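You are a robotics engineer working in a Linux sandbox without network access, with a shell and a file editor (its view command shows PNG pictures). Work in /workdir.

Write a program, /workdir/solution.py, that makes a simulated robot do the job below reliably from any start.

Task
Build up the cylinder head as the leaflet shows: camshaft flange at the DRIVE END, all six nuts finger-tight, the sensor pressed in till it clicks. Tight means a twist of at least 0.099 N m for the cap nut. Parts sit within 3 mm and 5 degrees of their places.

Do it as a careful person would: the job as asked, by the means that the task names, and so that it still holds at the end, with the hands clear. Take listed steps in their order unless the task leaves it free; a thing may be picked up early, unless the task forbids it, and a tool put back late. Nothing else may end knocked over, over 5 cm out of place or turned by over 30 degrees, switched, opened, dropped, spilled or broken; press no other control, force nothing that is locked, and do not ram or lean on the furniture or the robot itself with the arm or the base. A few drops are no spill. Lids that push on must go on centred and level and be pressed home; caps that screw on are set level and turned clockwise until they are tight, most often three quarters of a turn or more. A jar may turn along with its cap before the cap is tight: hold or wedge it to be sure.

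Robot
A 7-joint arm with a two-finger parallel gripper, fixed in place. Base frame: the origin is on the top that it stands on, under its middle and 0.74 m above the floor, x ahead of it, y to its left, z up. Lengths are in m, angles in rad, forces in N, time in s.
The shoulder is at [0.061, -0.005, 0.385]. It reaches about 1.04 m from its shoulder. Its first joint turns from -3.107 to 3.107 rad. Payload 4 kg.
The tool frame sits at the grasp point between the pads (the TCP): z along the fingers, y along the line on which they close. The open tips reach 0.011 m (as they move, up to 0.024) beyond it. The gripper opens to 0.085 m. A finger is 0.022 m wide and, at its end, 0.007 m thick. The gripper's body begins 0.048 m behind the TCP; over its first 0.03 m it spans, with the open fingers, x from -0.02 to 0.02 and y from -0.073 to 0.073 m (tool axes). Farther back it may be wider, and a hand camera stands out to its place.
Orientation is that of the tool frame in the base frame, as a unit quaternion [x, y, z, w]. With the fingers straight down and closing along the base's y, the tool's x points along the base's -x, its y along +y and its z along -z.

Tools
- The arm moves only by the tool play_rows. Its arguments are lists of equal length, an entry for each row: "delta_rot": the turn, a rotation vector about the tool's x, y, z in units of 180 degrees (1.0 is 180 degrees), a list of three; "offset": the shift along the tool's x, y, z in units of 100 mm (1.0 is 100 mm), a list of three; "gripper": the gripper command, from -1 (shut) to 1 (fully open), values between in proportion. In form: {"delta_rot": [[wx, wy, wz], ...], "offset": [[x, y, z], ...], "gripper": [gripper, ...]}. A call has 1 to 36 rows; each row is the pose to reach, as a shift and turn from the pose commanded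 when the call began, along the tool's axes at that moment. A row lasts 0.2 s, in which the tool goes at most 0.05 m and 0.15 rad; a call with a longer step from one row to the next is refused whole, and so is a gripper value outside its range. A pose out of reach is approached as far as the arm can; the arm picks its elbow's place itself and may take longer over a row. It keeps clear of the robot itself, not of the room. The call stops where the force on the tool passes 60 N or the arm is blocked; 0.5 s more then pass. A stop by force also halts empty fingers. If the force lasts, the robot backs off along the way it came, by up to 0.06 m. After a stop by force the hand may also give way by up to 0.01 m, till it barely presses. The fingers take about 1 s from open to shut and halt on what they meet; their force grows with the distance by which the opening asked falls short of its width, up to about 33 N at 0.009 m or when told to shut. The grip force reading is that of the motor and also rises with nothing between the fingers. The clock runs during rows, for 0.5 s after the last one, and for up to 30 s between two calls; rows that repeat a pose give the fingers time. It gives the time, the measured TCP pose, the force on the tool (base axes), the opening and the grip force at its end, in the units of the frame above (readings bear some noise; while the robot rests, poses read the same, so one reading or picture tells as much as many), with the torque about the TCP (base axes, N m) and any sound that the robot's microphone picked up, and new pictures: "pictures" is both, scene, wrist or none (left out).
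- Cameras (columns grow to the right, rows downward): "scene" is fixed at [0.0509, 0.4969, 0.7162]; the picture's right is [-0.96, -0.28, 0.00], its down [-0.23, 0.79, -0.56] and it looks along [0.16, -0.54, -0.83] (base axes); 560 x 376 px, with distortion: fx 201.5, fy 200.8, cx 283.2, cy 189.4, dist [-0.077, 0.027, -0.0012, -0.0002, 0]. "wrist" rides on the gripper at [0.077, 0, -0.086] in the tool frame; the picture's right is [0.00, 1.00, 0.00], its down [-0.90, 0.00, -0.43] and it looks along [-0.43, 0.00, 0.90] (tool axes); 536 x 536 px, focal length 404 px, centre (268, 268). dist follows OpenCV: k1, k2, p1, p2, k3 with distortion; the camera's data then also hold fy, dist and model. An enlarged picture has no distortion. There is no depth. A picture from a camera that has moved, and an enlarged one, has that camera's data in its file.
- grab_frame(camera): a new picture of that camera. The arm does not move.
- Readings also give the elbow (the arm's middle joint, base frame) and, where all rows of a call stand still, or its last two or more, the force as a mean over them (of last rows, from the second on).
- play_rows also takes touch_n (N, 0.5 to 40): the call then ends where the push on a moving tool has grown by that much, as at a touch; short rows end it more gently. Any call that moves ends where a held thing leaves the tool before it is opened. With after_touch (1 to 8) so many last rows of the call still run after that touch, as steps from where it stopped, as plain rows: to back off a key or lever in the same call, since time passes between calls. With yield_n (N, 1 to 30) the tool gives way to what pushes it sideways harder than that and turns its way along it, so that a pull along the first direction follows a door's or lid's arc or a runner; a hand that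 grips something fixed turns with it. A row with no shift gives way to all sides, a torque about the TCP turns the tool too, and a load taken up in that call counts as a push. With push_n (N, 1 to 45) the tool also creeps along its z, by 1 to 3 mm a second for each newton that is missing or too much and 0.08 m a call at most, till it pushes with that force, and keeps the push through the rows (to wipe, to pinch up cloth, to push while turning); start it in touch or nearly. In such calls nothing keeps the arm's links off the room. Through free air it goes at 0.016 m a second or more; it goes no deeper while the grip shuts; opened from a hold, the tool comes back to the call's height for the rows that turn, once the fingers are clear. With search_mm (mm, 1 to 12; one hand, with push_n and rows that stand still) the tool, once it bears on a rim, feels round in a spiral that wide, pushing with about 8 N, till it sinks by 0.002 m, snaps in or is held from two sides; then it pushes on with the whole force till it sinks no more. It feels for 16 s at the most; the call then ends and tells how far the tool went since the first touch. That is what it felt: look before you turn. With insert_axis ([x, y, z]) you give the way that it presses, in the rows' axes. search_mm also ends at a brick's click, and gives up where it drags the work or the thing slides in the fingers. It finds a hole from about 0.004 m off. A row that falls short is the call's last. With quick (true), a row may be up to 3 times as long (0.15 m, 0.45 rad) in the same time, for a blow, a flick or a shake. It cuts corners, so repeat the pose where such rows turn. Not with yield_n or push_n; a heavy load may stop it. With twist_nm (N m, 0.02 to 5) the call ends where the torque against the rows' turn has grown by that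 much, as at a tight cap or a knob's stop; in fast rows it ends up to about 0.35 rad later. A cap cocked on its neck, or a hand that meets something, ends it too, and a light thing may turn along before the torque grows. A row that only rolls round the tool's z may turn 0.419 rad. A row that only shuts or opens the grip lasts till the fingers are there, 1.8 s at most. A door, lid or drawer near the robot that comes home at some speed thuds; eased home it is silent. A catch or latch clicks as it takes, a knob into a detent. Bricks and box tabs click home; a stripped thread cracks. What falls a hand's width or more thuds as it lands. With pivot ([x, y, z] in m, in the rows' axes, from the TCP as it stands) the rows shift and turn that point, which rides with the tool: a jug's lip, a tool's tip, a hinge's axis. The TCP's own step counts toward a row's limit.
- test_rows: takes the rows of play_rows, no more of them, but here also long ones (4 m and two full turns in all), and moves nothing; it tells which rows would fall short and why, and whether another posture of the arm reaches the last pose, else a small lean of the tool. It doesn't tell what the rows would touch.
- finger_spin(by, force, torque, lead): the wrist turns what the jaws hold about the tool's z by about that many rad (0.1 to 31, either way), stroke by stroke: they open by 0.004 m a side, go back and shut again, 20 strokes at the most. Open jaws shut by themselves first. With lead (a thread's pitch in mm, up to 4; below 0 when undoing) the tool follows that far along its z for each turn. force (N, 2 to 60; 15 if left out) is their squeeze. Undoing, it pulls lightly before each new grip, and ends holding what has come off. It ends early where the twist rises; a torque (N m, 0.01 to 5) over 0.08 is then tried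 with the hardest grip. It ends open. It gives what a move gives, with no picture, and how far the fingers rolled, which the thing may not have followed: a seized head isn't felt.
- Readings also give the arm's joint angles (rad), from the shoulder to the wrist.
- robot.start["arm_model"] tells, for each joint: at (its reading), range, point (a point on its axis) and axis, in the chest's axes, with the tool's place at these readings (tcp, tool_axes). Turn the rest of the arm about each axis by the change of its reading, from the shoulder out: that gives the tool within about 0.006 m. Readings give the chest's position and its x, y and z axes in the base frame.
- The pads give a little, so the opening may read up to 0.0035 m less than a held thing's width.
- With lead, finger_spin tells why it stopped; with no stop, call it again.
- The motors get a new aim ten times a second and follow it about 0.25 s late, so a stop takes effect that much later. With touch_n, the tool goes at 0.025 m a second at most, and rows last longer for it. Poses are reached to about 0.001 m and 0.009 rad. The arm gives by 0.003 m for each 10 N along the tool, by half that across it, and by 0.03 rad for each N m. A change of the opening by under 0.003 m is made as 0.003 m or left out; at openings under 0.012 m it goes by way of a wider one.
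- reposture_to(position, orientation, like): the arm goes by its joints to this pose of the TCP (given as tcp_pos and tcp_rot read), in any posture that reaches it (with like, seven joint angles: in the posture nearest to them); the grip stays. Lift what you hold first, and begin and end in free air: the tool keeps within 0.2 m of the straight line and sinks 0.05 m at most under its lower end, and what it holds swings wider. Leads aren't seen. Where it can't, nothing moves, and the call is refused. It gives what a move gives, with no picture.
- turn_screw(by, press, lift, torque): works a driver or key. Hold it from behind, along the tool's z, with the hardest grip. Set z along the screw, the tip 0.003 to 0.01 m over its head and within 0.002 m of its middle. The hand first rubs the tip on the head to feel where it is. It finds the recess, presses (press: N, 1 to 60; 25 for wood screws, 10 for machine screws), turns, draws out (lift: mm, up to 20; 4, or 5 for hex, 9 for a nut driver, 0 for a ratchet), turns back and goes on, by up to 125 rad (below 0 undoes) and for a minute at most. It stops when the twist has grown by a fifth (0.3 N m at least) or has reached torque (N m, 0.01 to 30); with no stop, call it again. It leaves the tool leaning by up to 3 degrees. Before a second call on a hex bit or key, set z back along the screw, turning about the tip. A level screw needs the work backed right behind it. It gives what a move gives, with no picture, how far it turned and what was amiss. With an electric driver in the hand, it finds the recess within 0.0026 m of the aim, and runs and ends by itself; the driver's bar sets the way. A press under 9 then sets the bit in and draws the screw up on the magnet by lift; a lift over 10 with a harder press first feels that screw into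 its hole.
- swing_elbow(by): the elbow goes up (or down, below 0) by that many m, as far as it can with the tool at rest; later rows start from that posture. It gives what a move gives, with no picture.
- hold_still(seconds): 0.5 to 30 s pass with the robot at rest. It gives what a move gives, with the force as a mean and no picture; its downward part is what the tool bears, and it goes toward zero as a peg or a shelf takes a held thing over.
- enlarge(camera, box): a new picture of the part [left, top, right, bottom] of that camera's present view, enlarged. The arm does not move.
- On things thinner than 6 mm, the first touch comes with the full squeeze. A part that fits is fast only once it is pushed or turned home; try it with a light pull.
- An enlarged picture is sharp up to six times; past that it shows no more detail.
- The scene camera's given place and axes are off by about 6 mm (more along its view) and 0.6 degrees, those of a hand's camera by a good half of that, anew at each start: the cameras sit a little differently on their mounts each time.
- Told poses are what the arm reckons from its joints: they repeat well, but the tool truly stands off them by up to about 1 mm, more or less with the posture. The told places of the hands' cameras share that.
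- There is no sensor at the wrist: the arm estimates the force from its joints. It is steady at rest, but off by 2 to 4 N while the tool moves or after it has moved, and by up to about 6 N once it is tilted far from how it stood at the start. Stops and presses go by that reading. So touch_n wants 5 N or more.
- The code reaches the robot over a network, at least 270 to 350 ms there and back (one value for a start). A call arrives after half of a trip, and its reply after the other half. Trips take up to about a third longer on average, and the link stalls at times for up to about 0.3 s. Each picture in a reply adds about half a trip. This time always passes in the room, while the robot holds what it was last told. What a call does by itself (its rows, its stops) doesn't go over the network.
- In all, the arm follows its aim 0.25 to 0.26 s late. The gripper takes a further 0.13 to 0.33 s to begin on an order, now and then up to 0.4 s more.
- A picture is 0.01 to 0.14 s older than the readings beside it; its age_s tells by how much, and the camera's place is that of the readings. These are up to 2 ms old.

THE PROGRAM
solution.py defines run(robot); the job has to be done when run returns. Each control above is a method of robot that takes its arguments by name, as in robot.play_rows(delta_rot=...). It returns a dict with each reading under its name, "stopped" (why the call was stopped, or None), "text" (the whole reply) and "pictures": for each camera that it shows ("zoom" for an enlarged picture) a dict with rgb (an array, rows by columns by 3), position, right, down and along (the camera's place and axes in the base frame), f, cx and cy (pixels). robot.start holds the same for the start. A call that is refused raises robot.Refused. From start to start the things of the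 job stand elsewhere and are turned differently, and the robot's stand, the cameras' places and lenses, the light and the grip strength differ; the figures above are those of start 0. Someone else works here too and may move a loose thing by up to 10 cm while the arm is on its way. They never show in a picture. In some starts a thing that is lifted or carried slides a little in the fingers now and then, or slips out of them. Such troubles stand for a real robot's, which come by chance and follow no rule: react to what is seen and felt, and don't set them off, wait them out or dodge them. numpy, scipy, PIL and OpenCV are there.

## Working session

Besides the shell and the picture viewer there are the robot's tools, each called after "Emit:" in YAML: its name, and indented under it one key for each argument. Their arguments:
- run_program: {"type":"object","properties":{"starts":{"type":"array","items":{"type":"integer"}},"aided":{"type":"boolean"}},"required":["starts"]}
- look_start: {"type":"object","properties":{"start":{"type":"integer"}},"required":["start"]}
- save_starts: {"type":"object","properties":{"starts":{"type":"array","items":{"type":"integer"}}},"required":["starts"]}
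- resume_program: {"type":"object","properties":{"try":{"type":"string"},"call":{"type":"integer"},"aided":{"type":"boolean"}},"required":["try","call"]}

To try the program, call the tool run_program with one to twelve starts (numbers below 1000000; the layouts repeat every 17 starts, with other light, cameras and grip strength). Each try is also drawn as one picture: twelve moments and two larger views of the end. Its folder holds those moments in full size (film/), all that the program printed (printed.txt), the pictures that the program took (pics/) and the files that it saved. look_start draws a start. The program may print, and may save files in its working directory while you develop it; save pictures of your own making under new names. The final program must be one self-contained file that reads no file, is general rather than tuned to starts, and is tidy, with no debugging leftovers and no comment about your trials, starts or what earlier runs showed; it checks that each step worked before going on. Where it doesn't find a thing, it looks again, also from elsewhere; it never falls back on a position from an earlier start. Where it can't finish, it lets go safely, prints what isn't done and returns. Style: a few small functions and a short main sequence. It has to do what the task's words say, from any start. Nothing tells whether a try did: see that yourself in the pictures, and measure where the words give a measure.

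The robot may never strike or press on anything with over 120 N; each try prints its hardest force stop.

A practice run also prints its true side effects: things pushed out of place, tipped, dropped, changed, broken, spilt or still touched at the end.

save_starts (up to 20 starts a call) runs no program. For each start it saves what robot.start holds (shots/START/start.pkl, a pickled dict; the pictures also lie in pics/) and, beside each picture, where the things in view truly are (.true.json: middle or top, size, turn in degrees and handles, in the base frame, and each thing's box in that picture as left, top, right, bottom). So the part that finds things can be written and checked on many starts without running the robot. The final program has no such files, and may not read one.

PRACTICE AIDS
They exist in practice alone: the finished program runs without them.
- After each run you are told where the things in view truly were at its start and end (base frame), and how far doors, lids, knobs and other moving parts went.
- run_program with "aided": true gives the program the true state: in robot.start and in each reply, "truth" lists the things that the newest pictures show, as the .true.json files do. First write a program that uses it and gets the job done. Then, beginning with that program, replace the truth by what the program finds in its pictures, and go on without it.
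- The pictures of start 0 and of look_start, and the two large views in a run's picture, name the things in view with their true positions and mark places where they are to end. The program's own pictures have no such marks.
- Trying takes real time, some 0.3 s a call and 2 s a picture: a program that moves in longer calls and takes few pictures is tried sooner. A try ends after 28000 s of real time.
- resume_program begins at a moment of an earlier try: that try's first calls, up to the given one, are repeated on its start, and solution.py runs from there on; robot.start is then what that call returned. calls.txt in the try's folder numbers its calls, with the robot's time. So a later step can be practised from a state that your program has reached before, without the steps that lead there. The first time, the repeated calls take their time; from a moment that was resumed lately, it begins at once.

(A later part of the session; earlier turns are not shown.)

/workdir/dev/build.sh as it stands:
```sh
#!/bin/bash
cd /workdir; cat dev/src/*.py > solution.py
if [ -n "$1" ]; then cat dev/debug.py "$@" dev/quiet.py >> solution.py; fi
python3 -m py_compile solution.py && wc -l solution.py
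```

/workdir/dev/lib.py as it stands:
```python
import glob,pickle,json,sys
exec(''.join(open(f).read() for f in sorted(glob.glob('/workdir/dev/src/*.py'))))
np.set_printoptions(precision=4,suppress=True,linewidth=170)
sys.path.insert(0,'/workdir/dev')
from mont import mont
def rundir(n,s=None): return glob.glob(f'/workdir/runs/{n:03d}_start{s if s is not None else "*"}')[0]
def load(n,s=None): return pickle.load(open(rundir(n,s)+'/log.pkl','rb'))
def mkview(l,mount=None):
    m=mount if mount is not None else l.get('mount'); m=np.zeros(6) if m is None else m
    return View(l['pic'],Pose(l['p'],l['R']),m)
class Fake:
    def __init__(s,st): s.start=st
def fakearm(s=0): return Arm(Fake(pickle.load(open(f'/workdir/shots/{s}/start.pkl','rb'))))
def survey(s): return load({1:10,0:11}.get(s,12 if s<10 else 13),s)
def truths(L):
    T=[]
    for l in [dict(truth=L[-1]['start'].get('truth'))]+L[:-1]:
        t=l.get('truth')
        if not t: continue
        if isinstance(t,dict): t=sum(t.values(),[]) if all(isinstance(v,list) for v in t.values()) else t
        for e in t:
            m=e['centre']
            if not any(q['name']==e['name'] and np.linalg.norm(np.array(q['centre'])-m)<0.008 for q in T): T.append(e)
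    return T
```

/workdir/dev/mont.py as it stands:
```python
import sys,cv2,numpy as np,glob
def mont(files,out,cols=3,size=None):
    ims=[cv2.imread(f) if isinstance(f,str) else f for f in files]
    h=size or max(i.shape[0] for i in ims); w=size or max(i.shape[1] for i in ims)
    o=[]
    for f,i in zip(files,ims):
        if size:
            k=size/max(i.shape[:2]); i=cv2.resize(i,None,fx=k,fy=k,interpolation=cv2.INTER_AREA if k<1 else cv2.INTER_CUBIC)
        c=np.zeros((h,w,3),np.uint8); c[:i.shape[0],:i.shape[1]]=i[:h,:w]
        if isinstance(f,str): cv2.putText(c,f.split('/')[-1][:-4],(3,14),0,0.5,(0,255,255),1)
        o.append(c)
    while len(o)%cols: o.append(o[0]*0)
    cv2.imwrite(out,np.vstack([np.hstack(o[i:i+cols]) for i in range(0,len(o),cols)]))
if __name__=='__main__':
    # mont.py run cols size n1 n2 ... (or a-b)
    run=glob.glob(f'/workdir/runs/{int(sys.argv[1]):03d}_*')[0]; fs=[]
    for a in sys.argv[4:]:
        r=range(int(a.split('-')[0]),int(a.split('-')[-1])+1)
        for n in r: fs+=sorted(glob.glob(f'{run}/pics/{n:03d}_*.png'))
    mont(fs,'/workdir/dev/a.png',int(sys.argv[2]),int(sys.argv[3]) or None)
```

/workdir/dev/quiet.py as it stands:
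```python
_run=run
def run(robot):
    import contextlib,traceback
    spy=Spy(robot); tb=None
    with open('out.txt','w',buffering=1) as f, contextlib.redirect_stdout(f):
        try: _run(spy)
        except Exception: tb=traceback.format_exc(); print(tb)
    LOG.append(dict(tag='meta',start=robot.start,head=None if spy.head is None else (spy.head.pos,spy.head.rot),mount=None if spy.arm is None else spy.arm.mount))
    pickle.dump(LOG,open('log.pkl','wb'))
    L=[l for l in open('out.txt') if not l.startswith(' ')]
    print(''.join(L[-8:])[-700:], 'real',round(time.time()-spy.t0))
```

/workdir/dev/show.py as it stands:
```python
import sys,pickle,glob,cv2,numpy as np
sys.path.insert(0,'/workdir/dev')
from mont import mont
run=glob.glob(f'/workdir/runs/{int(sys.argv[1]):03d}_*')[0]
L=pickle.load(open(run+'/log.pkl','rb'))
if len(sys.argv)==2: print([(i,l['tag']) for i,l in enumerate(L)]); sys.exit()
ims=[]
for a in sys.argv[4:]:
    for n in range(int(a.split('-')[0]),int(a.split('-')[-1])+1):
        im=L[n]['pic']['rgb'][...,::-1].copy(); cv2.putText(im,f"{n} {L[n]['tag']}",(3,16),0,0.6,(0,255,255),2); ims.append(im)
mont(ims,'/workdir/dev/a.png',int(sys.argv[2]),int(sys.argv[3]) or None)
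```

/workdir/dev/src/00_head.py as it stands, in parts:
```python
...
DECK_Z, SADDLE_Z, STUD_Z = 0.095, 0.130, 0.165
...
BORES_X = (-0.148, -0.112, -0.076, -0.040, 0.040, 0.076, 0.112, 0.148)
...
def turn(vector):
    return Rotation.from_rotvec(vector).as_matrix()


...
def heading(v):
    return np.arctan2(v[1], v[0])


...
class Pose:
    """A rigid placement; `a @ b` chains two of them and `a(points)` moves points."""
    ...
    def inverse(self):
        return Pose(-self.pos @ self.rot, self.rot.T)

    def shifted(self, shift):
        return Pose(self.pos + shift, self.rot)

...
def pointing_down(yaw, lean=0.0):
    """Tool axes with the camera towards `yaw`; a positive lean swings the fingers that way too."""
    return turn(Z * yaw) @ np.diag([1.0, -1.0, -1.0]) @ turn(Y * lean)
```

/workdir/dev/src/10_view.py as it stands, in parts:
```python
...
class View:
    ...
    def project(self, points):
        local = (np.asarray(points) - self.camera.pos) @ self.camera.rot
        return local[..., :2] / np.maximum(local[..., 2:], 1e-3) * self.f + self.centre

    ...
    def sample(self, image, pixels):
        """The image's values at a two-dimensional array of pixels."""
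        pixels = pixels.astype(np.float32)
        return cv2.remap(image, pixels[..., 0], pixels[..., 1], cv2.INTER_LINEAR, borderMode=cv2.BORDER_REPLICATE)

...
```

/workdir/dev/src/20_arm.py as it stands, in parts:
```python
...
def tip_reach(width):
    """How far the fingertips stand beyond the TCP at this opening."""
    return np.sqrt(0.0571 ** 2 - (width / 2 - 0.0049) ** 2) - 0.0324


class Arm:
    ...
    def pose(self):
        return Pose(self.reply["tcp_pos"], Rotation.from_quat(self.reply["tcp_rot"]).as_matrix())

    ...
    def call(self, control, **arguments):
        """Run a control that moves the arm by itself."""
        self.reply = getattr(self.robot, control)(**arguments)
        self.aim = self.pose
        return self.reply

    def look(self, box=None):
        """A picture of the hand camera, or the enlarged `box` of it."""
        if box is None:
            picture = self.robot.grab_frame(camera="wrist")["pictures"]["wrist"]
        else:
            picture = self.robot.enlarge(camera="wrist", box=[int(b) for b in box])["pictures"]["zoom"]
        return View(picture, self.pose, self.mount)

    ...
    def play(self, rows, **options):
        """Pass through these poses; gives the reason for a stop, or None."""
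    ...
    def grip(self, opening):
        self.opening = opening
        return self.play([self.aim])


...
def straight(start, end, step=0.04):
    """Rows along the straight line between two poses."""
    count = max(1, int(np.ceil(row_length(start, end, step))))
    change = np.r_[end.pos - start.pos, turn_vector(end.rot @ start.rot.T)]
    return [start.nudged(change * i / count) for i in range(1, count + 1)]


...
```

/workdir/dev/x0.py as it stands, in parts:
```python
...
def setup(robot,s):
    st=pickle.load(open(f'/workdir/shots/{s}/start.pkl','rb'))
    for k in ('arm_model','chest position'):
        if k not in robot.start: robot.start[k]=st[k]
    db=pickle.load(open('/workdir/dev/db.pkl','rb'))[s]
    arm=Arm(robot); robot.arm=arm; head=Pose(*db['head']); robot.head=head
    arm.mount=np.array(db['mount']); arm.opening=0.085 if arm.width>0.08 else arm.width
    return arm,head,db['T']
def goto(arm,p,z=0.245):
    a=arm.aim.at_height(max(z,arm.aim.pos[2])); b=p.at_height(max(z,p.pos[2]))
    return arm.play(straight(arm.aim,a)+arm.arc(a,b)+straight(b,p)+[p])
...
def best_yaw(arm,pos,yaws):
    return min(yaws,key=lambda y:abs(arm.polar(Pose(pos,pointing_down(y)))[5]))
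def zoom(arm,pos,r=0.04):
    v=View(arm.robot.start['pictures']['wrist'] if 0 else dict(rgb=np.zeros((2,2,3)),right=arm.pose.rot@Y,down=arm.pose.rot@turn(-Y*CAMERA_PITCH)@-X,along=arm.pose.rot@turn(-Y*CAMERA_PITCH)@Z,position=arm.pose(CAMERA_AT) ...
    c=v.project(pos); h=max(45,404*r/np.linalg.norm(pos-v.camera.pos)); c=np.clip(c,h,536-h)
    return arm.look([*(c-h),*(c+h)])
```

View /workdir/dev/a.png

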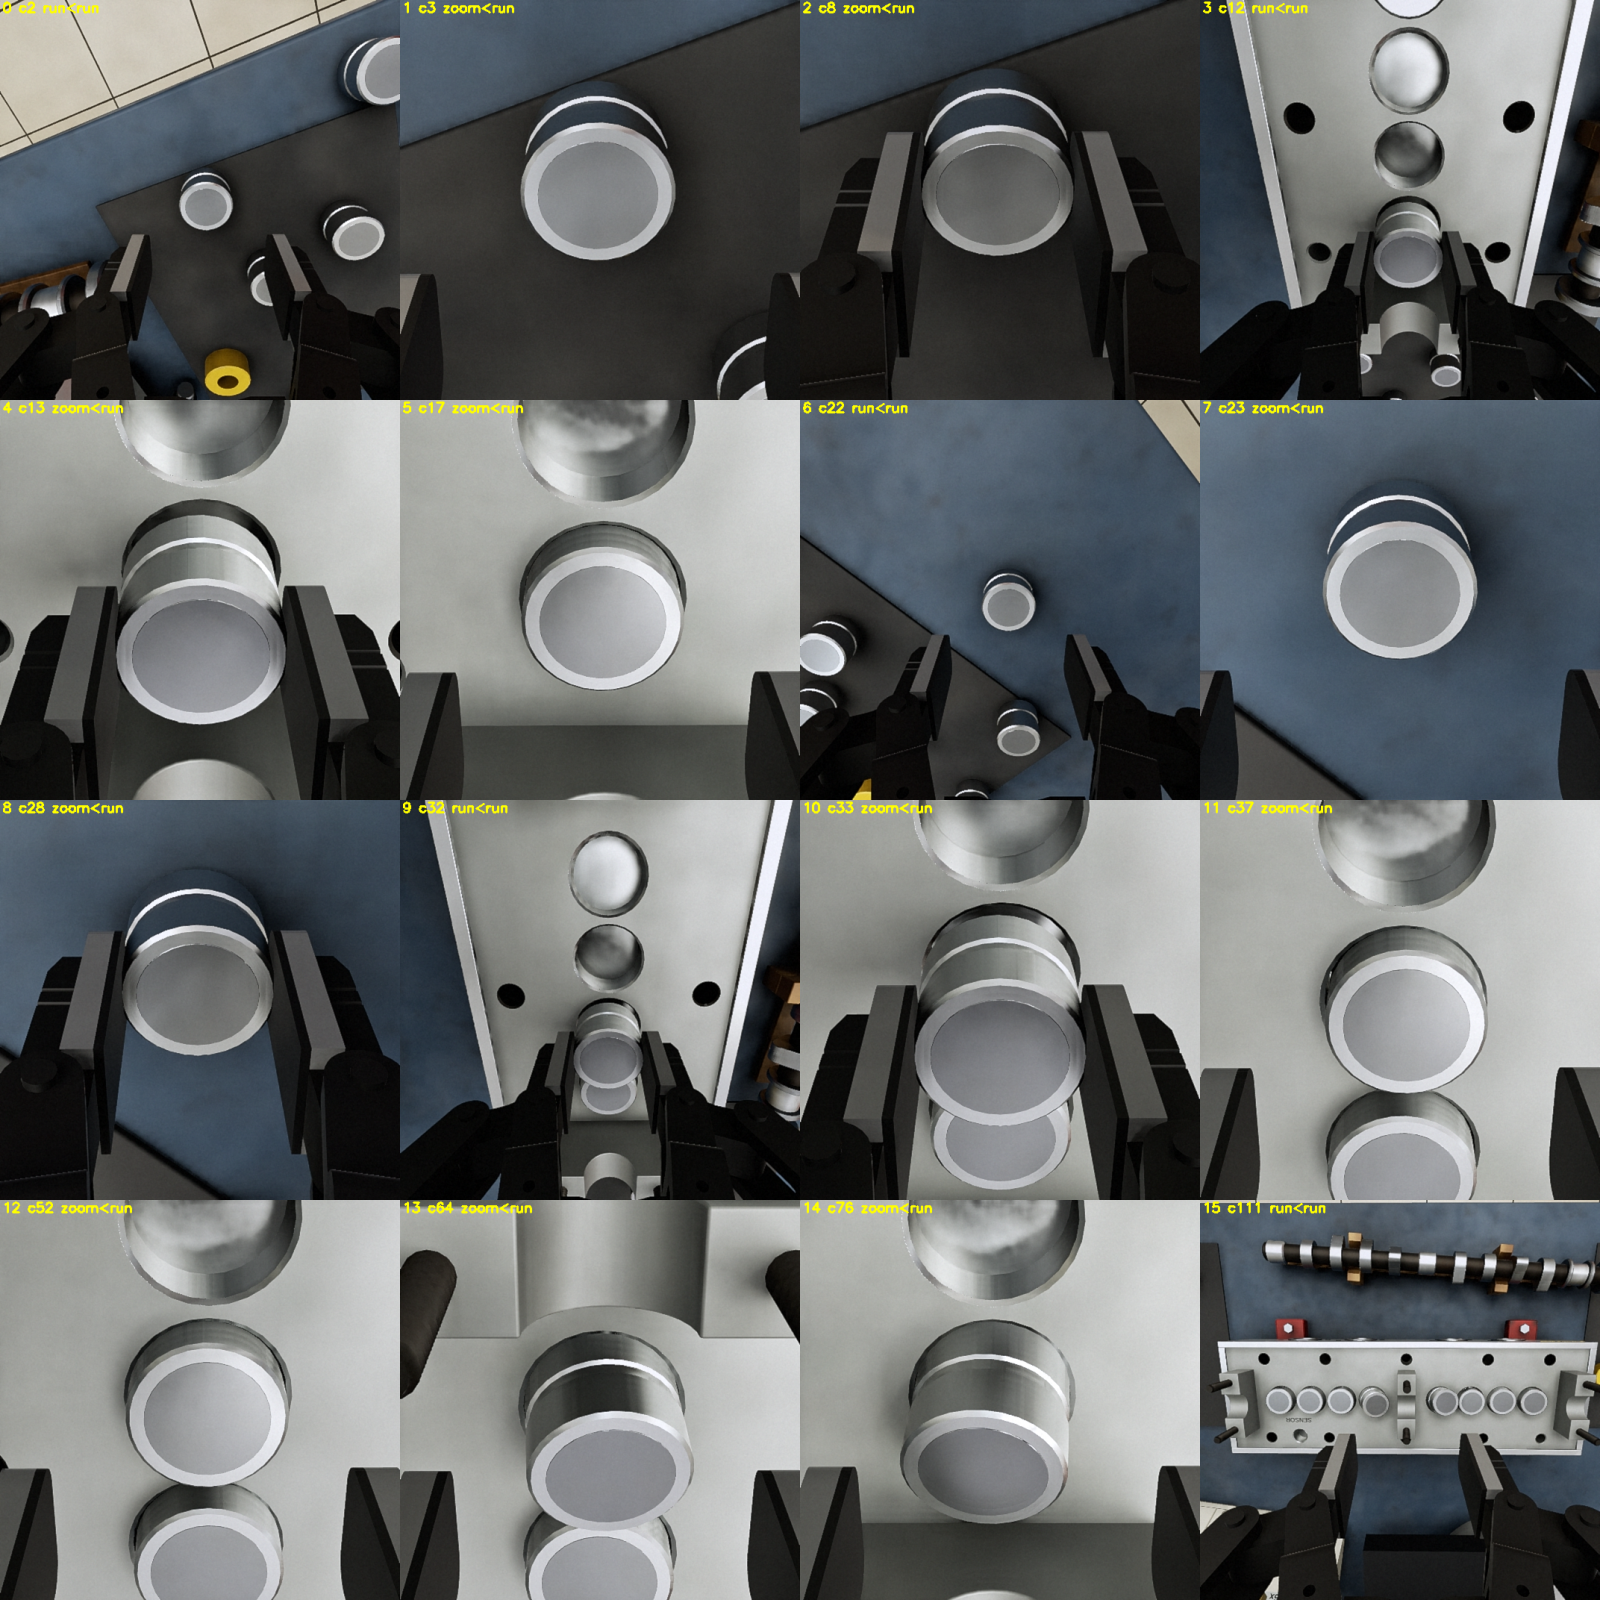

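```bash
cd /workdir
cat > dev/x1.py <<'E'
def run(robot):
    arm,head,T=setup(robot,0)
    hy=heading(head.rot[:,0])
    arm.opening=0
    for bx in (-0.04,0.04):
        b=head([bx,0,0.105]); yaw=best_yaw(arm,b,[hy,hy+np.pi])
        p=Pose(b+Z*(tip_reach(0)+0.02),pointing_down(yaw)); goto(arm,p,0.2)
        print('press',arm.play(straight(arm.aim,p.shifted(-Z*0.023),0.005),touch_n=12), arm.pose.pos[2]-tip_reach(0))
        arm.play(straight(arm.aim,p.shifted(Z*0.02))); zoom(arm,b)
    t=[t for t in T if t['name']=='camshaft'][0]; print(t)
    cam=Pose(t['centre'],turn(Z*np.radians(t['yaw'])))@Pose([0.0105,0,0])
    cy=np.radians(t['yaw']); flip=best_yaw(arm,cam.pos,[cy,cy+np.pi])-cy
    hold=Pose([-0.022,0,0.008],pointing_down(flip))
    arm.opening=0.06
    g=cam@hold; goto(arm,g.shifted(Z*0.1)); arm.look(); zoom(arm,cam.pos,0.06)
    arm.play(straight(arm.aim,g)+[g]); arm.call('hold_still',seconds=0.5); zoom(arm,cam.pos,0.06)
    arm.grip(0); zoom(arm,cam.pos,0.06)
    arm.play(straight(arm.aim,g.shifted(Z*0.05),0.01)); arm.call('hold_still',seconds=1); arm.look(); print(arm.reply['wrist_torque'])
    p=head@Pose([0,0,0.13])@hold
    goto(arm,p.shifted(Z*0.06)); arm.look()
E
dev/build.sh dev/x0.py dev/x1.py
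```

```text
394 solution.py
```

Emit:
resume_program:
  try: "014_start0"
  call: 110
  aided: true

```text
start 0: the program ran to its end; ended at 248 s after 21 calls; force stops 0; side effects: cam shaft on the floor; picture: runs/015_start0/film.png
truly, at the start (base frame, m): bucket tappet middle [0.505, -0.169, 0.016], turned -159.0 degrees; bucket tappet middle [0.389, -0.349, 0.013], turned -80.0 degrees; bucket tappet middle [0.433, -0.189, 0.016], turned -93.0 degrees; bucket tappet middle [0.312, -0.278, 0.016], turned -126.0 degrees; bucket tappet middle [0.276, -0.183, 0.016], turned 174.0 degrees; bucket tappet middle [0.54, -0.277, 0.013], turned 99.0 degrees; bucket tappet middle [0.366, -0.203, 0.016], turned 55.0 degrees; bucket tappet middle [0.452, -0.247, 0.016], turned 88.0 degrees; camshaft middle [0.487, 0.122, 0.034], turned 86.0 degrees; bearing cap middle [0.505, 0.463, 0.014], turned -74.0 degrees; bearing cap middle [0.279, 0.572, 0.014], turned -102.0 degrees; bearing cap middle [0.464, 0.544, 0.014], turned 39.0 degrees; cap nut middle [0.306, 0.519, 0.009], turned 104.0 degrees; cap nut middle [0.295, 0.638, 0.006], turned -93.0 degrees; cap nut middle [0.487, 0.653, 0.006], turned -98.0 degrees; cap nut middle [0.348, 0.691, 0.006], turned -27.0 degrees
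truly, at the end (base frame, m): bucket tappet middle [0.325, 0.012, 0.092], turned -48.0 degrees; bucket tappet middle [0.325, 0.048, 0.092], turned 57.0 degrees; bucket tappet middle [0.325, 0.084, 0.092], turned 26.0 degrees; bucket tappet middle [0.325, 0.12, 0.092], turned 11.0 degrees; bucket tappet middle [0.324, 0.198, 0.101], turned -56.0 degrees; bucket tappet middle [0.325, 0.237, 0.092], turned -143.0 degrees; bucket tappet middle [0.325, 0.272, 0.092], turned 179.0 degrees; bucket tappet middle [0.324, 0.308, 0.092], turned -148.0 degrees; camshaft middle [1.041, -0.038, -0.715], turned 85.0 degrees; bearing cap middle [0.505, 0.463, 0.014], turned -74.0 degrees; bearing cap middle [0.279, 0.572, 0.014], turned -102.0 degrees; bearing cap middle [0.464, 0.544, 0.014], turned 39.0 degrees; cap nut middle [0.306, 0.519, 0.009], turned 104.0 degrees; cap nut middle [0.295, 0.638, 0.006], turned -93.0 degrees; cap nut middle [0.487, 0.653, 0.006], turned -98.0 degrees; cap nut middle [0.348, 0.691, 0.006], turned -27.0 degrees
press stopped in row 5: the force on the tool changed by as much as was asked; the commanded pose now lies on the row's line, as far along as the tool got 0.10451063368255892
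press stopped in row 4: the force on the tool changed by as much as was asked; the commanded pose now lies on the row's line, as far along as the tool got 0.11761063368255892
{'name': 'camshaft', 'centre': [0.487, 0.122, 0.034], 'size': [0.434, 0.049, 0.049], 'yaw': 86.0, 'tilt': 0, 'foot_top_z': [0.01, 0.059]}
[0.0, 0.32, -0.03]
 real 24
```

```bash
cd /workdir && cat > dev/o.sh <<'E'
#!/bin/bash
# dev/o.sh run[_start] [sed range]
f=$(ls -d /workdir/runs/$(printf %03d $((10#${1%%_*})))_start${2:-*} | head -1)/out.txt
sed -n "${3:-1,\$}p" $f | sed 's/; the commanded pose[^|]*//; s/play_rows //; s/mean force: \[[^]]*\]//; s/the force on the tool changed by as much as was asked/TOUCH/; s/ p\[[^]]*\] H/ H/; s/ j3=[^ ]*//' | cut -c1-${W:-260}
E
chmod +x dev/o.sh; dev/o.sh 15 0 9,30; python3 dev/show.py 15 4 400 0-7
```

```text
  [7] {'n': 1} t230.5 H[39.7, 0.1, 169.5] F[0.6, -0.6, -0.2] w0.0 g25.7 j7=0.6 
  [8] pic 1 zoom<run
{'name': 'camshaft', 'centre': [0.487, 0.122, 0.034], 'size': [0.434, 0.049, 0.049], 'yaw': 86.0, 'tilt': 0, 'foot_top_z': [0.01, 0.059]}
  [9] {'n': 11} t234.0 H[-50.1, -160.8, 141.9] F[1.9, 0.9, 0.4] w0.0605 g0.0 j7=0.9 
  [10] pic 2 run<run
  [11] pic 3 zoom<run
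  [12] {'n': 4} t236.7 H[-50.0, -161.0, 42.5] F[0.4, 1.7, 0.6] w0.0605 g0.0 j7=0.9 
  [13] hold_still {'seconds': 0.5} t238.0 H[-50.1, -161.0, 42.5] F[0.2, 1.6, 0.5] w0.0605 g0.1 j7=0.9 
  [14] pic 4 zoom<run
  [15] {'n': 1} t240.4 H[-50.0, -158.0, 42.2] F[-2.0, 1.7, 3.4] w0.04 g32.9 j7=0.9 
  [16] pic 5 zoom<run
  [17] {'n': 5} t242.9 H[-50.3, -162.1, 91.8] F[1.3, 0.4, -11.6] w0.04 g33.2 j7=0.9 
  [18] hold_still {'seconds': 1} t244.7 H[-50.0, -162.1, 91.7] F[1.2, 0.2, -11.2] w0.04 g32.5 j7=0.9 
  [19] pic 6 run<run
[0.0, 0.32, -0.03]
  [20] {'n': 11} t247.3 H[-24.6, -59.2, 246.7] F[1.7, 0.4, -0.3] w0.0 g18.3 j7=0.9 stopped in row 7: the held thing left the tool
  [21] pic 7 run<run
```

View /workdir/dev/a.png

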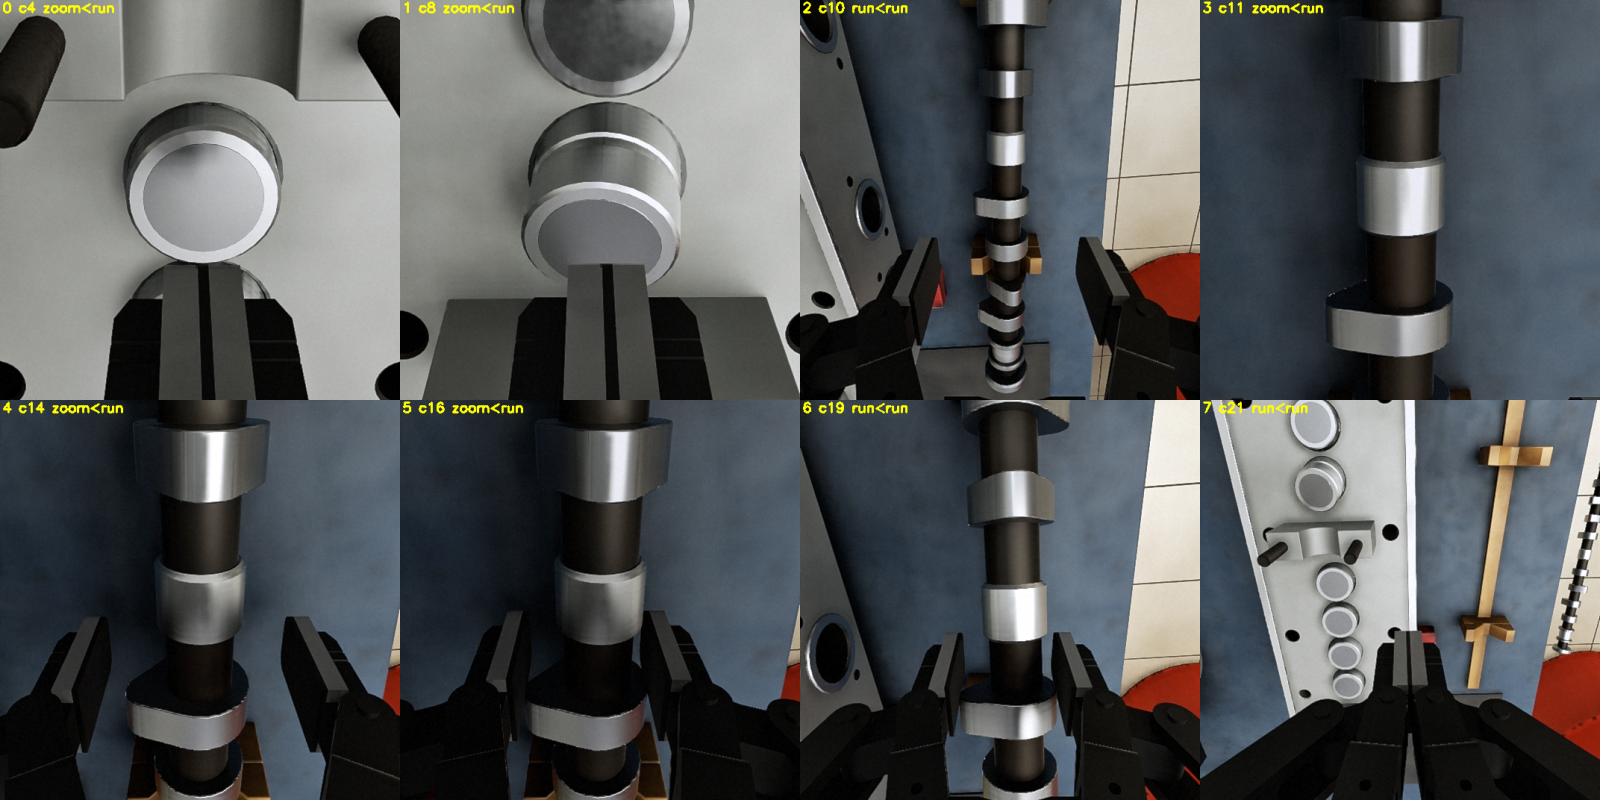

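```bash
cd /workdir && cat > dev/x1.py <<'E'
def run(robot):
    arm,head,T=setup(robot,0)
    hy=heading(head.rot[:,0])
    b=head([0.04,0,0.105]); yaw=best_yaw(arm,b,[hy,hy+np.pi])
    arm.grip(0.045); p=Pose(b+Z*(tip_reach(0.031)+0.001),pointing_down(yaw)); goto(arm,p,0.15); arm.grip(0)
    arm.play([p]*3,push_n=12,search_mm=3); arm.grip(0.045); arm.play(straight(arm.aim,p.shifted(Z*0.04))); zoom(arm,b)
    t=[t for t in T if t['name']=='camshaft'][0]
    cam=Pose(t['centre'],turn(Z*np.radians(t['yaw'])))@Pose([0.0105,0,0])
    cy=np.radians(t['yaw']); flip=best_yaw(arm,cam.pos,[cy,cy+np.pi])-cy
    hold=Pose([-0.022,0,0.012],pointing_down(flip))
    arm.opening=0.05
    g=cam@hold.shifted(X*0.005); goto(arm,g.shifted(Z*0.1))
    arm.play(straight(arm.aim,g)+[g]); arm.grip(0); arm.grip(0.029)
    arm.play(straight(arm.aim,cam@hold.shifted(-X*0.003),0.002),touch_n=5)
    print((cam.inverse()@arm.pose).pos); zoom(arm,cam.pos,0.06)
    arm.grip(0); zoom(arm,cam.pos,0.06)
    if arm.width>0.023: return
    arm.play(straight(arm.aim,arm.aim.shifted(Z*0.05),0.01)); arm.call('hold_still',seconds=1); arm.look(); print(arm.reply['wrist_torque'])
    p=head@Pose([0,0,0.13])@hold
    goto(arm,p.shifted(Z*0.06)); arm.look()
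E
dev/build.sh dev/x0.py dev/x1.py
```

```text
394 solution.py
```

Emit:
resume_program:
  try: "015_start0"
  call: 117
  aided: true

```text
start 0: the program ran to its end; ended at 268 s after 20 calls; force stops 0; side effects: cam shaft is still touched; picture: runs/016_start0/film.png
truly, at the start (base frame, m): bucket tappet middle [0.505, -0.169, 0.016], turned -159.0 degrees; bucket tappet middle [0.389, -0.349, 0.013], turned -80.0 degrees; bucket tappet middle [0.433, -0.189, 0.016], turned -93.0 degrees; bucket tappet middle [0.312, -0.278, 0.016], turned -126.0 degrees; bucket tappet middle [0.276, -0.183, 0.016], turned 174.0 degrees; bucket tappet middle [0.54, -0.277, 0.013], turned 99.0 degrees; bucket tappet middle [0.366, -0.203, 0.016], turned 55.0 degrees; bucket tappet middle [0.452, -0.247, 0.016], turned 88.0 degrees; camshaft middle [0.487, 0.122, 0.034], turned 86.0 degrees; bearing cap middle [0.505, 0.463, 0.014], turned -74.0 degrees; bearing cap middle [0.279, 0.572, 0.014], turned -102.0 degrees; bearing cap middle [0.464, 0.544, 0.014], turned 39.0 degrees; cap nut middle [0.306, 0.519, 0.009], turned 104.0 degrees; cap nut middle [0.295, 0.638, 0.006], turned -93.0 degrees; cap nut middle [0.487, 0.653, 0.006], turned -98.0 degrees; cap nut middle [0.348, 0.691, 0.006], turned -27.0 degrees
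truly, at the end (base frame, m): bucket tappet middle [0.325, 0.012, 0.092], turned -48.0 degrees; bucket tappet middle [0.325, 0.048, 0.092], turned 57.0 degrees; bucket tappet middle [0.325, 0.084, 0.092], turned 26.0 degrees; bucket tappet middle [0.325, 0.12, 0.092], turned 11.0 degrees; bucket tappet middle [0.324, 0.198, 0.101], turned -56.0 degrees; bucket tappet middle [0.325, 0.237, 0.092], turned -143.0 degrees; bucket tappet middle [0.325, 0.272, 0.092], turned 179.0 degrees; bucket tappet middle [0.324, 0.308, 0.092], turned -148.0 degrees; camshaft middle [0.324, 0.147, 0.19], turned 90.0 degrees; bearing cap middle [0.505, 0.463, 0.014], turned -74.0 degrees; bearing cap middle [0.279, 0.572, 0.014], turned -102.0 degrees; bearing cap middle [0.464, 0.544, 0.014], turned 39.0 degrees; cap nut middle [0.306, 0.519, 0.009], turned 104.0 degrees; cap nut middle [0.295, 0.638, 0.006], turned -93.0 degrees; cap nut middle [0.487, 0.653, 0.006], turned -98.0 degrees; cap nut middle [0.348, 0.691, 0.006], turned -27.0 degrees
[-0.0199 -0.0002  0.0125]
[-0.07, 0.19, -0.18]
 real 35
```

```bash
cd /workdir; dev/o.sh 16 0; python3 dev/show.py 16 5 320 0-4; sed -n '108,112p' runs/015_start0/calls.txt | cut -c1-150
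```

```text
  [1] {'n': 1} t232.3 H[39.8, 0.8, 169.5] F[1.8, -0.1, -1.7] w0.0451 g0.0 j7=0.6 
  [2] {'n': 4} t233.9 H[39.9, 0.9, 129.6] F[2.1, 1.1, 0.8] w0.0451 g0.1 j7=0.5 
  [3] {'n': 1} t235.6 H[39.9, 0.9, 129.8] F[1.6, 1.1, 0.9] w0.0307 g33.1 j7=0.5 
  [4] {'push_n': 12, 'search_mm': 3, 'n': 3} t244.1 H[40.0, -0.1, 129.6] F[2.4, 0.7, 0.2] w0.0307 g32.9 j7=0.5  | the tool went since the first touch: [0.0007, 0.0, -0.0002] | stopped in row 3: it sank and bears again, or is held from two sides
  [5] {'n': 1} t245.6 H[39.9, -0.0, 129.5] F[2.7, 0.6, 0.1] w0.0456 g0.1 j7=0.5 
  [6] {'n': 2} t246.8 H[40.5, 0.4, 169.6] F[2.4, 0.5, -1.4] w0.0456 g0.0 j7=0.6 
  [7] pic 0 zoom<run
  [8] {'n': 11} t250.4 H[-44.9, -161.9, 145.7] F[2.2, 0.8, 0.6] w0.0504 g0.0 j7=0.9 
  [9] {'n': 4} t252.0 H[-44.6, -162.0, 46.3] F[1.2, -0.7, 0.5] w0.0504 g0.1 j7=0.9 
  [10] {'n': 1} t253.8 H[-44.7, -162.2, 46.6] F[1.4, 1.0, 0.7] w0.0256 g32.6 j7=0.9 
  [11] {'n': 1} t255.4 H[-44.7, -162.2, 46.5] F[1.0, 1.0, 0.6] w0.0291 g0.1 j7=0.9 
  [12] {'touch_n': 5, 'n': 5} t257.3 H[-47.8, -162.0, 46.5] F[0.2, 1.7, 0.1] w0.0291 g0.0 j7=0.9 stopped in row 5: TOUCH
[-0.0199 -0.0002  0.0125]
  [13] pic 1 zoom<run
  [14] {'n': 1} t259.4 H[-47.9, -161.9, 46.7] F[0.2, 0.7, 0.5] w0.0211 g33.0 j7=0.9 
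  [15] pic 2 zoom<run
  [16] {'n': 5} t261.8 H[-48.4, -161.6, 96.4] F[1.2, 1.1, -12.1] w0.0211 g32.6 j7=0.9 
  [17] hold_still {'seconds': 1} t263.6 H[-48.0, -161.5, 96.0] F[1.0, 1.0, -12.1] w0.0211 g32.8 j7=0.9 
  [18] pic 3 run<run
[-0.07, 0.19, -0.18]
  [19] {'n': 11} t267.2 H[-22.2, -0.0, 202.8] F[-0.6, 0.1, -9.3] w0.0211 g32.3 j7=0.8 
  [20] pic 4 run<run
108 211.8 s play_rows
109 212.8 s play_rows
110 217.1 s play_rows
111 221.9 s play_rows
112 224.0 s play_rows
```

View /workdir/dev/a.png

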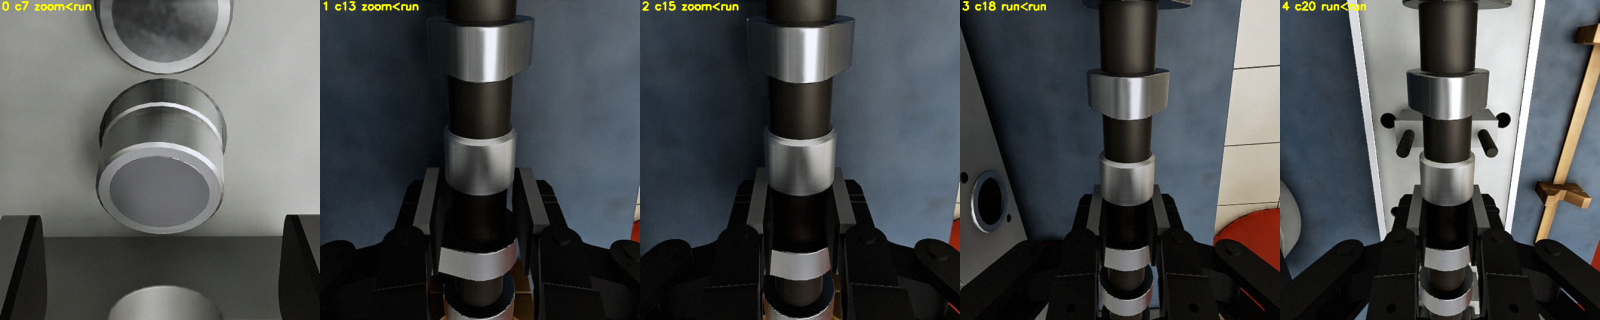

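```bash
cd /workdir && cat >> dev/lib.py <<'E'
def ortho(v,frame,ur,vr,res,grid=0.01,axes=(0,1),gamma=0.7):
    u=np.arange(ur[0],ur[1],res); w=np.arange(vr[1],vr[0],-res)
    P=np.zeros((len(w),len(u),3)); P[...,axes[0]]=u[None]; P[...,axes[1]]=w[:,None]
    im=v.sample(v.rgb,v.project(frame(P)))[...,::-1]
    im=(255*(np.clip(im,0,255)/255.)**gamma).astype(np.uint8).copy()
    if grid:
        o=im.copy()
        for g in np.arange(np.ceil(ur[0]/grid),ur[1]/grid):
            x=int(round((g*grid-ur[0])/res)); cv2.line(o,(x,0),(x,9999),(0,255,0),1); cv2.putText(im,str(int(round(g*grid*1000))),(x+1,10),0,0.4,(0,0,255),1)
        for g in np.arange(np.ceil(vr[0]/grid),vr[1]/grid):
            y=int(round((vr[1]-g*grid)/res)); cv2.line(o,(0,y),(9999,y),(0,255,0),1); cv2.putText(im,str(int(round(g*grid*1000))),(1,y-1),0,0.4,(0,0,255),1)
        im=cv2.addWeighted(im,0.8,o,0.2,0)
    return im
DB=pickle.load(open('/workdir/dev/db.pkl','rb'))
E
cat > dev/t.py <<'E'
exec(open('/workdir/dev/lib.py').read())
cam=Pose([0.487, 0.122, 0.034],turn(Z*np.radians(86)))@Pose([0.0105,0,0])
L=load(15); ims=[]
for i in (2,3,4): 
    v=mkview(L[i]); ims.append(np.hstack([ortho(v,cam.shifted(Z*z),(-0.06,0.06),(-0.018,0.018),0.00015,0.005) for z in (0.013,0.016)])); print(cam.inverse()(v.camera.pos))
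cv2.imwrite('dev/a.png',np.vstack(ims))
E
python3 dev/t.py
```

```text
[0.0553 0.0045 0.1978]
[0.0553 0.0044 0.198 ]
[0.0552 0.0044 0.0982]
```

View /workdir/dev/a.png

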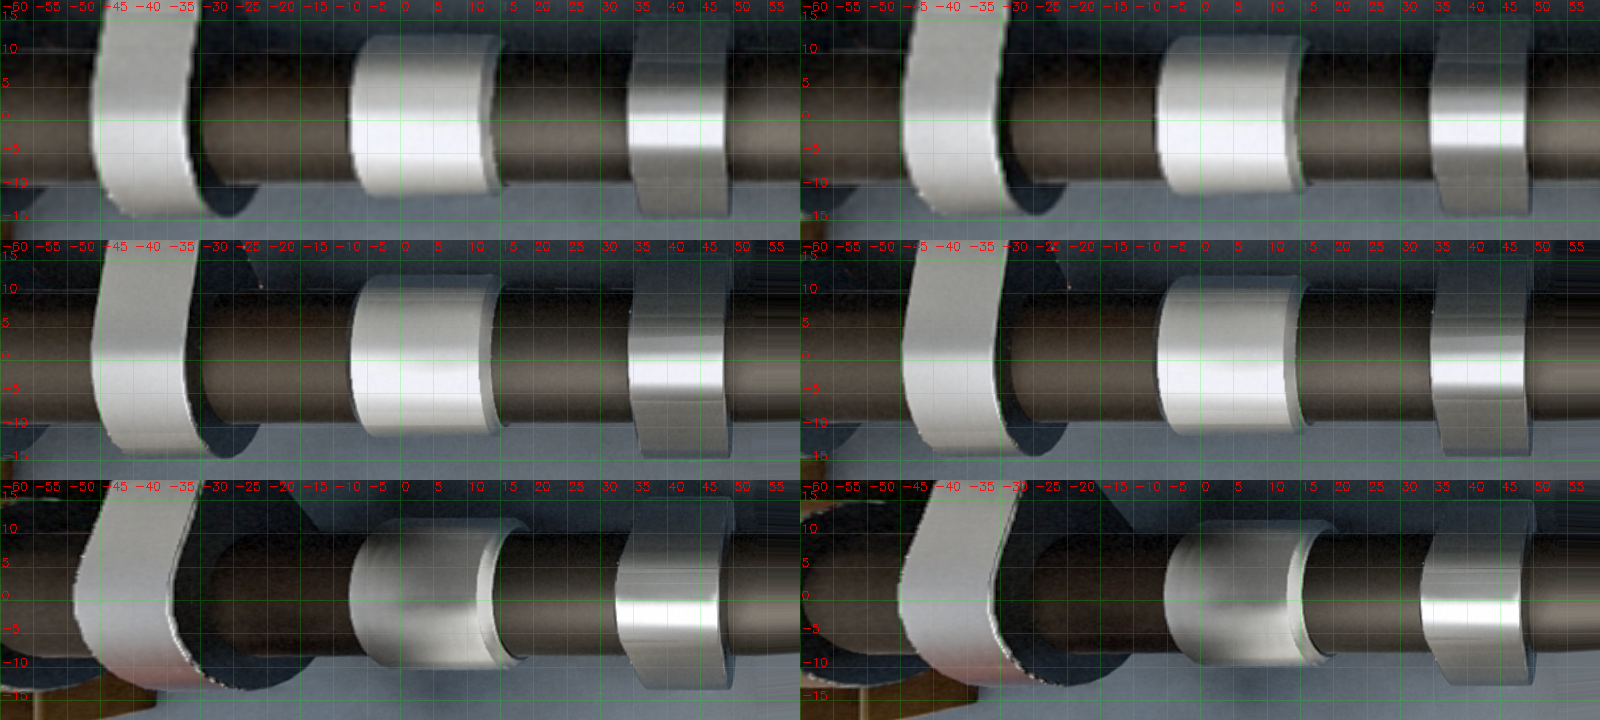

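```bash
cd /workdir
cat > dev/x1.py <<'E'
def run(robot):
    arm,head,T=setup(robot,0)
    taps=[t for t in T if t['name']=='bucket tappet']
    hy=heading(head.rot[:,0])
    errs=[(0,0),(0.001,0),(0,0.001),(0.002,0),(0,-0.002),(-0.003,0),(0.002,0.002),(0,0)]
    for k,(t,bx) in list(enumerate(zip(taps,BORES_X)))[3:]:
        top=np.r_[t['centre'][:2],t['foot_top_z'][1]]
        yaw=heading(top-arm.shoulder)
        g=Pose(top+Z*(tip_reach(0.031)-0.009),pointing_down(yaw))
        arm.opening=0.05
        if k>3:
            goto(arm,g)
        arm.grip(0)
        b=head([bx+errs[k][0],errs[k][1],DECK_Z])
        yaw=best_yaw(arm,b,[hy,hy+np.pi])
        p=Pose(b+Z*(0.026+tip_reach(0.031)-0.009+0.004),pointing_down(yaw))
        goto(arm,p)
        arm.play(straight(arm.aim,p.shifted(-Z*0.019),0.004),touch_n=6)
        d=p.pos[2]-0.004-arm.pose.pos[2]
        if d<0.012: arm.play([arm.aim]*2,push_n=10,search_mm=4)
        print(' depth',errs[k],d,p.pos[2]-0.004-arm.pose.pos[2])
        arm.grip(0.045)
        arm.play(straight(arm.aim,p.shifted(Z*0.02)))
    t=[t for t in T if t['name']=='camshaft'][0]
    cam=Pose(t['centre'],turn(Z*np.radians(t['yaw'])))@Pose([0.0125,0,0])
    cy=np.radians(t['yaw']); flip=best_yaw(arm,cam.pos,[cy,cy+np.pi])-cy
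    hold=Pose([-0.022,0,0.012],pointing_down(flip))
    arm.opening=0.05
    g=cam@hold.shifted(X*0.005); goto(arm,g); arm.grip(0); arm.grip(0.029)
    arm.play(straight(arm.aim,cam@hold.shifted(-X*0.003),0.002),touch_n=5)
    arm.grip(0)
    if arm.width>0.023: return
    p=head@Pose([0,0,0.13])@hold
    goto(arm,p.shifted(Z*0.05)); arm.look(); arm.play(straight(arm.aim,p.shifted(Z*0.02))); arm.look()
    arm.play(straight(arm.aim,p.shifted(-Z*0.003),0.004),touch_n=8); arm.look()
E
dev/build.sh dev/x0.py dev/x1.py
```

```text
409 solution.py
```

Emit:
resume_program:
  try: "014_start0"
  call: 56

```text
start 0: the program ran to its end; ended at 218 s after 43 calls; force stops 0; side effects: cam shaft is still touched; picture: runs/017_start0/film.png
truly, at the start (base frame, m): bucket tappet middle [0.505, -0.169, 0.016], turned -159.0 degrees; bucket tappet middle [0.389, -0.349, 0.013], turned -80.0 degrees; bucket tappet middle [0.433, -0.189, 0.016], turned -93.0 degrees; bucket tappet middle [0.312, -0.278, 0.016], turned -126.0 degrees; bucket tappet middle [0.276, -0.183, 0.016], turned 174.0 degrees; bucket tappet middle [0.54, -0.277, 0.013], turned 99.0 degrees; bucket tappet middle [0.366, -0.203, 0.016], turned 55.0 degrees; bucket tappet middle [0.452, -0.247, 0.016], turned 88.0 degrees; camshaft middle [0.487, 0.122, 0.034], turned 86.0 degrees; bearing cap middle [0.505, 0.463, 0.014], turned -74.0 degrees; bearing cap middle [0.279, 0.572, 0.014], turned -102.0 degrees; bearing cap middle [0.464, 0.544, 0.014], turned 39.0 degrees; cap nut middle [0.306, 0.519, 0.009], turned 104.0 degrees; cap nut middle [0.295, 0.638, 0.006], turned -93.0 degrees; cap nut middle [0.487, 0.653, 0.006], turned -98.0 degrees; cap nut middle [0.348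, 0.691, 0.006], turned -27.0 degrees
truly, at the end (base frame, m): bucket tappet middle [0.325, 0.2, 0.092], turned -56.0 degrees; bucket tappet middle [0.325, 0.236, 0.092], turned -146.0 degrees; bucket tappet middle [0.325, 0.272, 0.092], turned 178.0 degrees; bucket tappet middle [0.325, 0.309, 0.092], turned -148.0 degrees; camshaft middle [0.325, 0.147, 0.131], turned 90.0 degrees; bearing cap middle [0.505, 0.463, 0.014], turned -74.0 degrees; bearing cap middle [0.279, 0.572, 0.014], turned -102.0 degrees; bearing cap middle [0.464, 0.544, 0.014], turned 39.0 degrees; cap nut middle [0.306, 0.519, 0.009], turned 104.0 degrees; cap nut middle [0.295, 0.638, 0.006], turned -93.0 degrees; cap nut middle [0.487, 0.653, 0.006], turned -98.0 degrees; cap nut middle [0.348, 0.691, 0.006], turned -27.0 degrees; camshaft rest middle [0.487, 0.132, 0.019], turned 86.0 degrees; cylinder head leaflet middle [0.031, 0.478, 0.133], turned 82.0 degrees
 real 92
```

```bash
cd /workdir; dev/o.sh 17 0 | grep -v "{'n': 1}"; python3 dev/show.py 17 3 500 0-2
```

```text
  [2] {'n': 27} t108.7 H[-36.7, 1.7, 137.8] F[1.7, -0.3, -0.2] w0.0304 g32.9 j7=0.6 
  [3] {'touch_n': 6, 'n': 5} t110.2 H[-38.6, -0.2, 134.9] F[2.6, -1.8, 1.6] w0.0304 g32.9 j7=0.6 stopped in row 3: TOUCH
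  [4] {'push_n': 10, 'search_mm': 4, 'n': 2} t113.7 H[-39.8, -0.2, 120.5] F[1.6, 0.1, 3.1] w0.0304 g32.8 j7=0.6  | the tool went since the first touch: [0.0002, -0.0014, -0.0144] | stopped in row 2: it sank and bears again, or is held from two sides
 depth (0.002, 0) 0.0008209086348450467 0.015220908634845043
  [7] {'n': 27} t122.4 H[-343.1, 49.0, 43.8] F[1.0, 0.6, 0.2] w0.0504 g0.1 j7=0.1 
  [9] {'n': 27} t130.4 H[39.8, -1.3, 139.7] F[1.4, -0.6, 0.6] w0.0304 g33.2 j7=0.4 
  [10] {'touch_n': 6, 'n': 5} t132.3 H[39.3, -1.0, 120.3] F[-0.5, -2.0, 3.2] w0.0304 g32.6 j7=0.3 
 depth (0, -0.002) 0.015420908634845035 0.015420908634845035
  [13] {'n': 25} t140.8 H[-438.1, -215.3, 40.0] F[1.1, 1.1, -1.8] w0.0504 g0.0 j7=0.0 
  [15] {'n': 26} t148.6 H[72.8, 0.7, 139.2] F[1.5, -0.4, 0.3] w0.0307 g32.3 j7=0.3 
  [16] {'touch_n': 6, 'n': 5} t150.1 H[73.4, -0.0, 135.0] F[1.5, 0.1, -0.9] w0.0307 g32.9 j7=0.3 stopped in row 3: TOUCH
  [17] {'push_n': 10, 'search_mm': 4, 'n': 2} t155.8 H[78.2, -0.7, 126.7] F[-0.8, 1.8, 1.7] w0.0307 g32.8 j7=0.3  | the tool went since the first touch: [0.0002, 0.0049, -0.0085] | stopped in row 2: it sank and bears again, or is held from two sides
 depth (-0.003, 0) 0.00072090863484503 0.009020908634845032
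  [20] {'n': 26} t164.3 H[-362.8, -42.6, 43.7] F[0.0, -0.5, 2.4] w0.0504 g0.1 j7=0.1 
  [22] {'n': 26} t172.5 H[113.7, 3.1, 140.1] F[2.3, 1.2, 0.7] w0.0307 g32.8 j7=0.3 
  [23] {'touch_n': 6, 'n': 5} t174.1 H[113.6, 0.8, 135.0] F[3.4, -0.3, 0.7] w0.0307 g32.7 j7=0.3 stopped in row 4: TOUCH
  [24] {'push_n': 10, 'search_mm': 4, 'n': 2} t177.5 H[113.0, -0.6, 119.8] F[2.1, -0.7, 2.3] w0.0307 g33.1 j7=0.2  | the tool went since the first touch: [0.0009, -0.0003, -0.0145] | stopped in row 2: it sank and bears again, or is held from two sides
 depth (0.002, 0.002) 0.00072090863484503 0.015920908634845035
  [26] {'n': 2} t180.2 H[113.6, 2.2, 160.1] F[-1.0, 0.5, -1.0] w0.0448 g0.0 j7=0.3 
  [27] {'n': 26} t186.2 H[-406.9, -126.9, 43.0] F[1.6, -0.8, 0.7] w0.0509 g0.2 j7=0.1 
  [29] {'n': 26} t194.1 H[148.6, 0.5, 139.7] F[0.4, -0.9, 0.1] w0.0307 g32.6 j7=0.2 
  [30] {'touch_n': 6, 'n': 5} t195.9 H[147.9, -0.6, 120.7] F[1.9, -1.5, 2.2] w0.0307 g32.4 j7=0.2 
 depth (0, 0) 0.015020908634845037 0.015020908634845037
  [33] {'n': 15} t202.4 H[-42.5, -161.9, 45.5] F[2.4, 0.2, 0.9] w0.0504 g0.2 j7=0.7 
  [36] {'touch_n': 5, 'n': 5} t207.9 H[-47.7, -161.5, 45.7] F[1.5, 2.4, 1.1] w0.0291 g0.0 j7=0.7 stopped in row 5: TOUCH
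  [38] {'n': 12} t212.6 H[-22.2, -0.2, 192.7] F[1.2, 0.2, -10.5] w0.0211 g33.1 j7=0.6 
  [39] pic 0 run<run
  [41] pic 1 run<run
  [42] {'touch_n': 8, 'n': 6} t217.0 H[-22.1, -0.4, 142.7] F[2.1, 1.3, -7.2] w0.0211 g32.9 j7=0.5 stopped in row 6: TOUCH
  [43] pic 2 run<run
```

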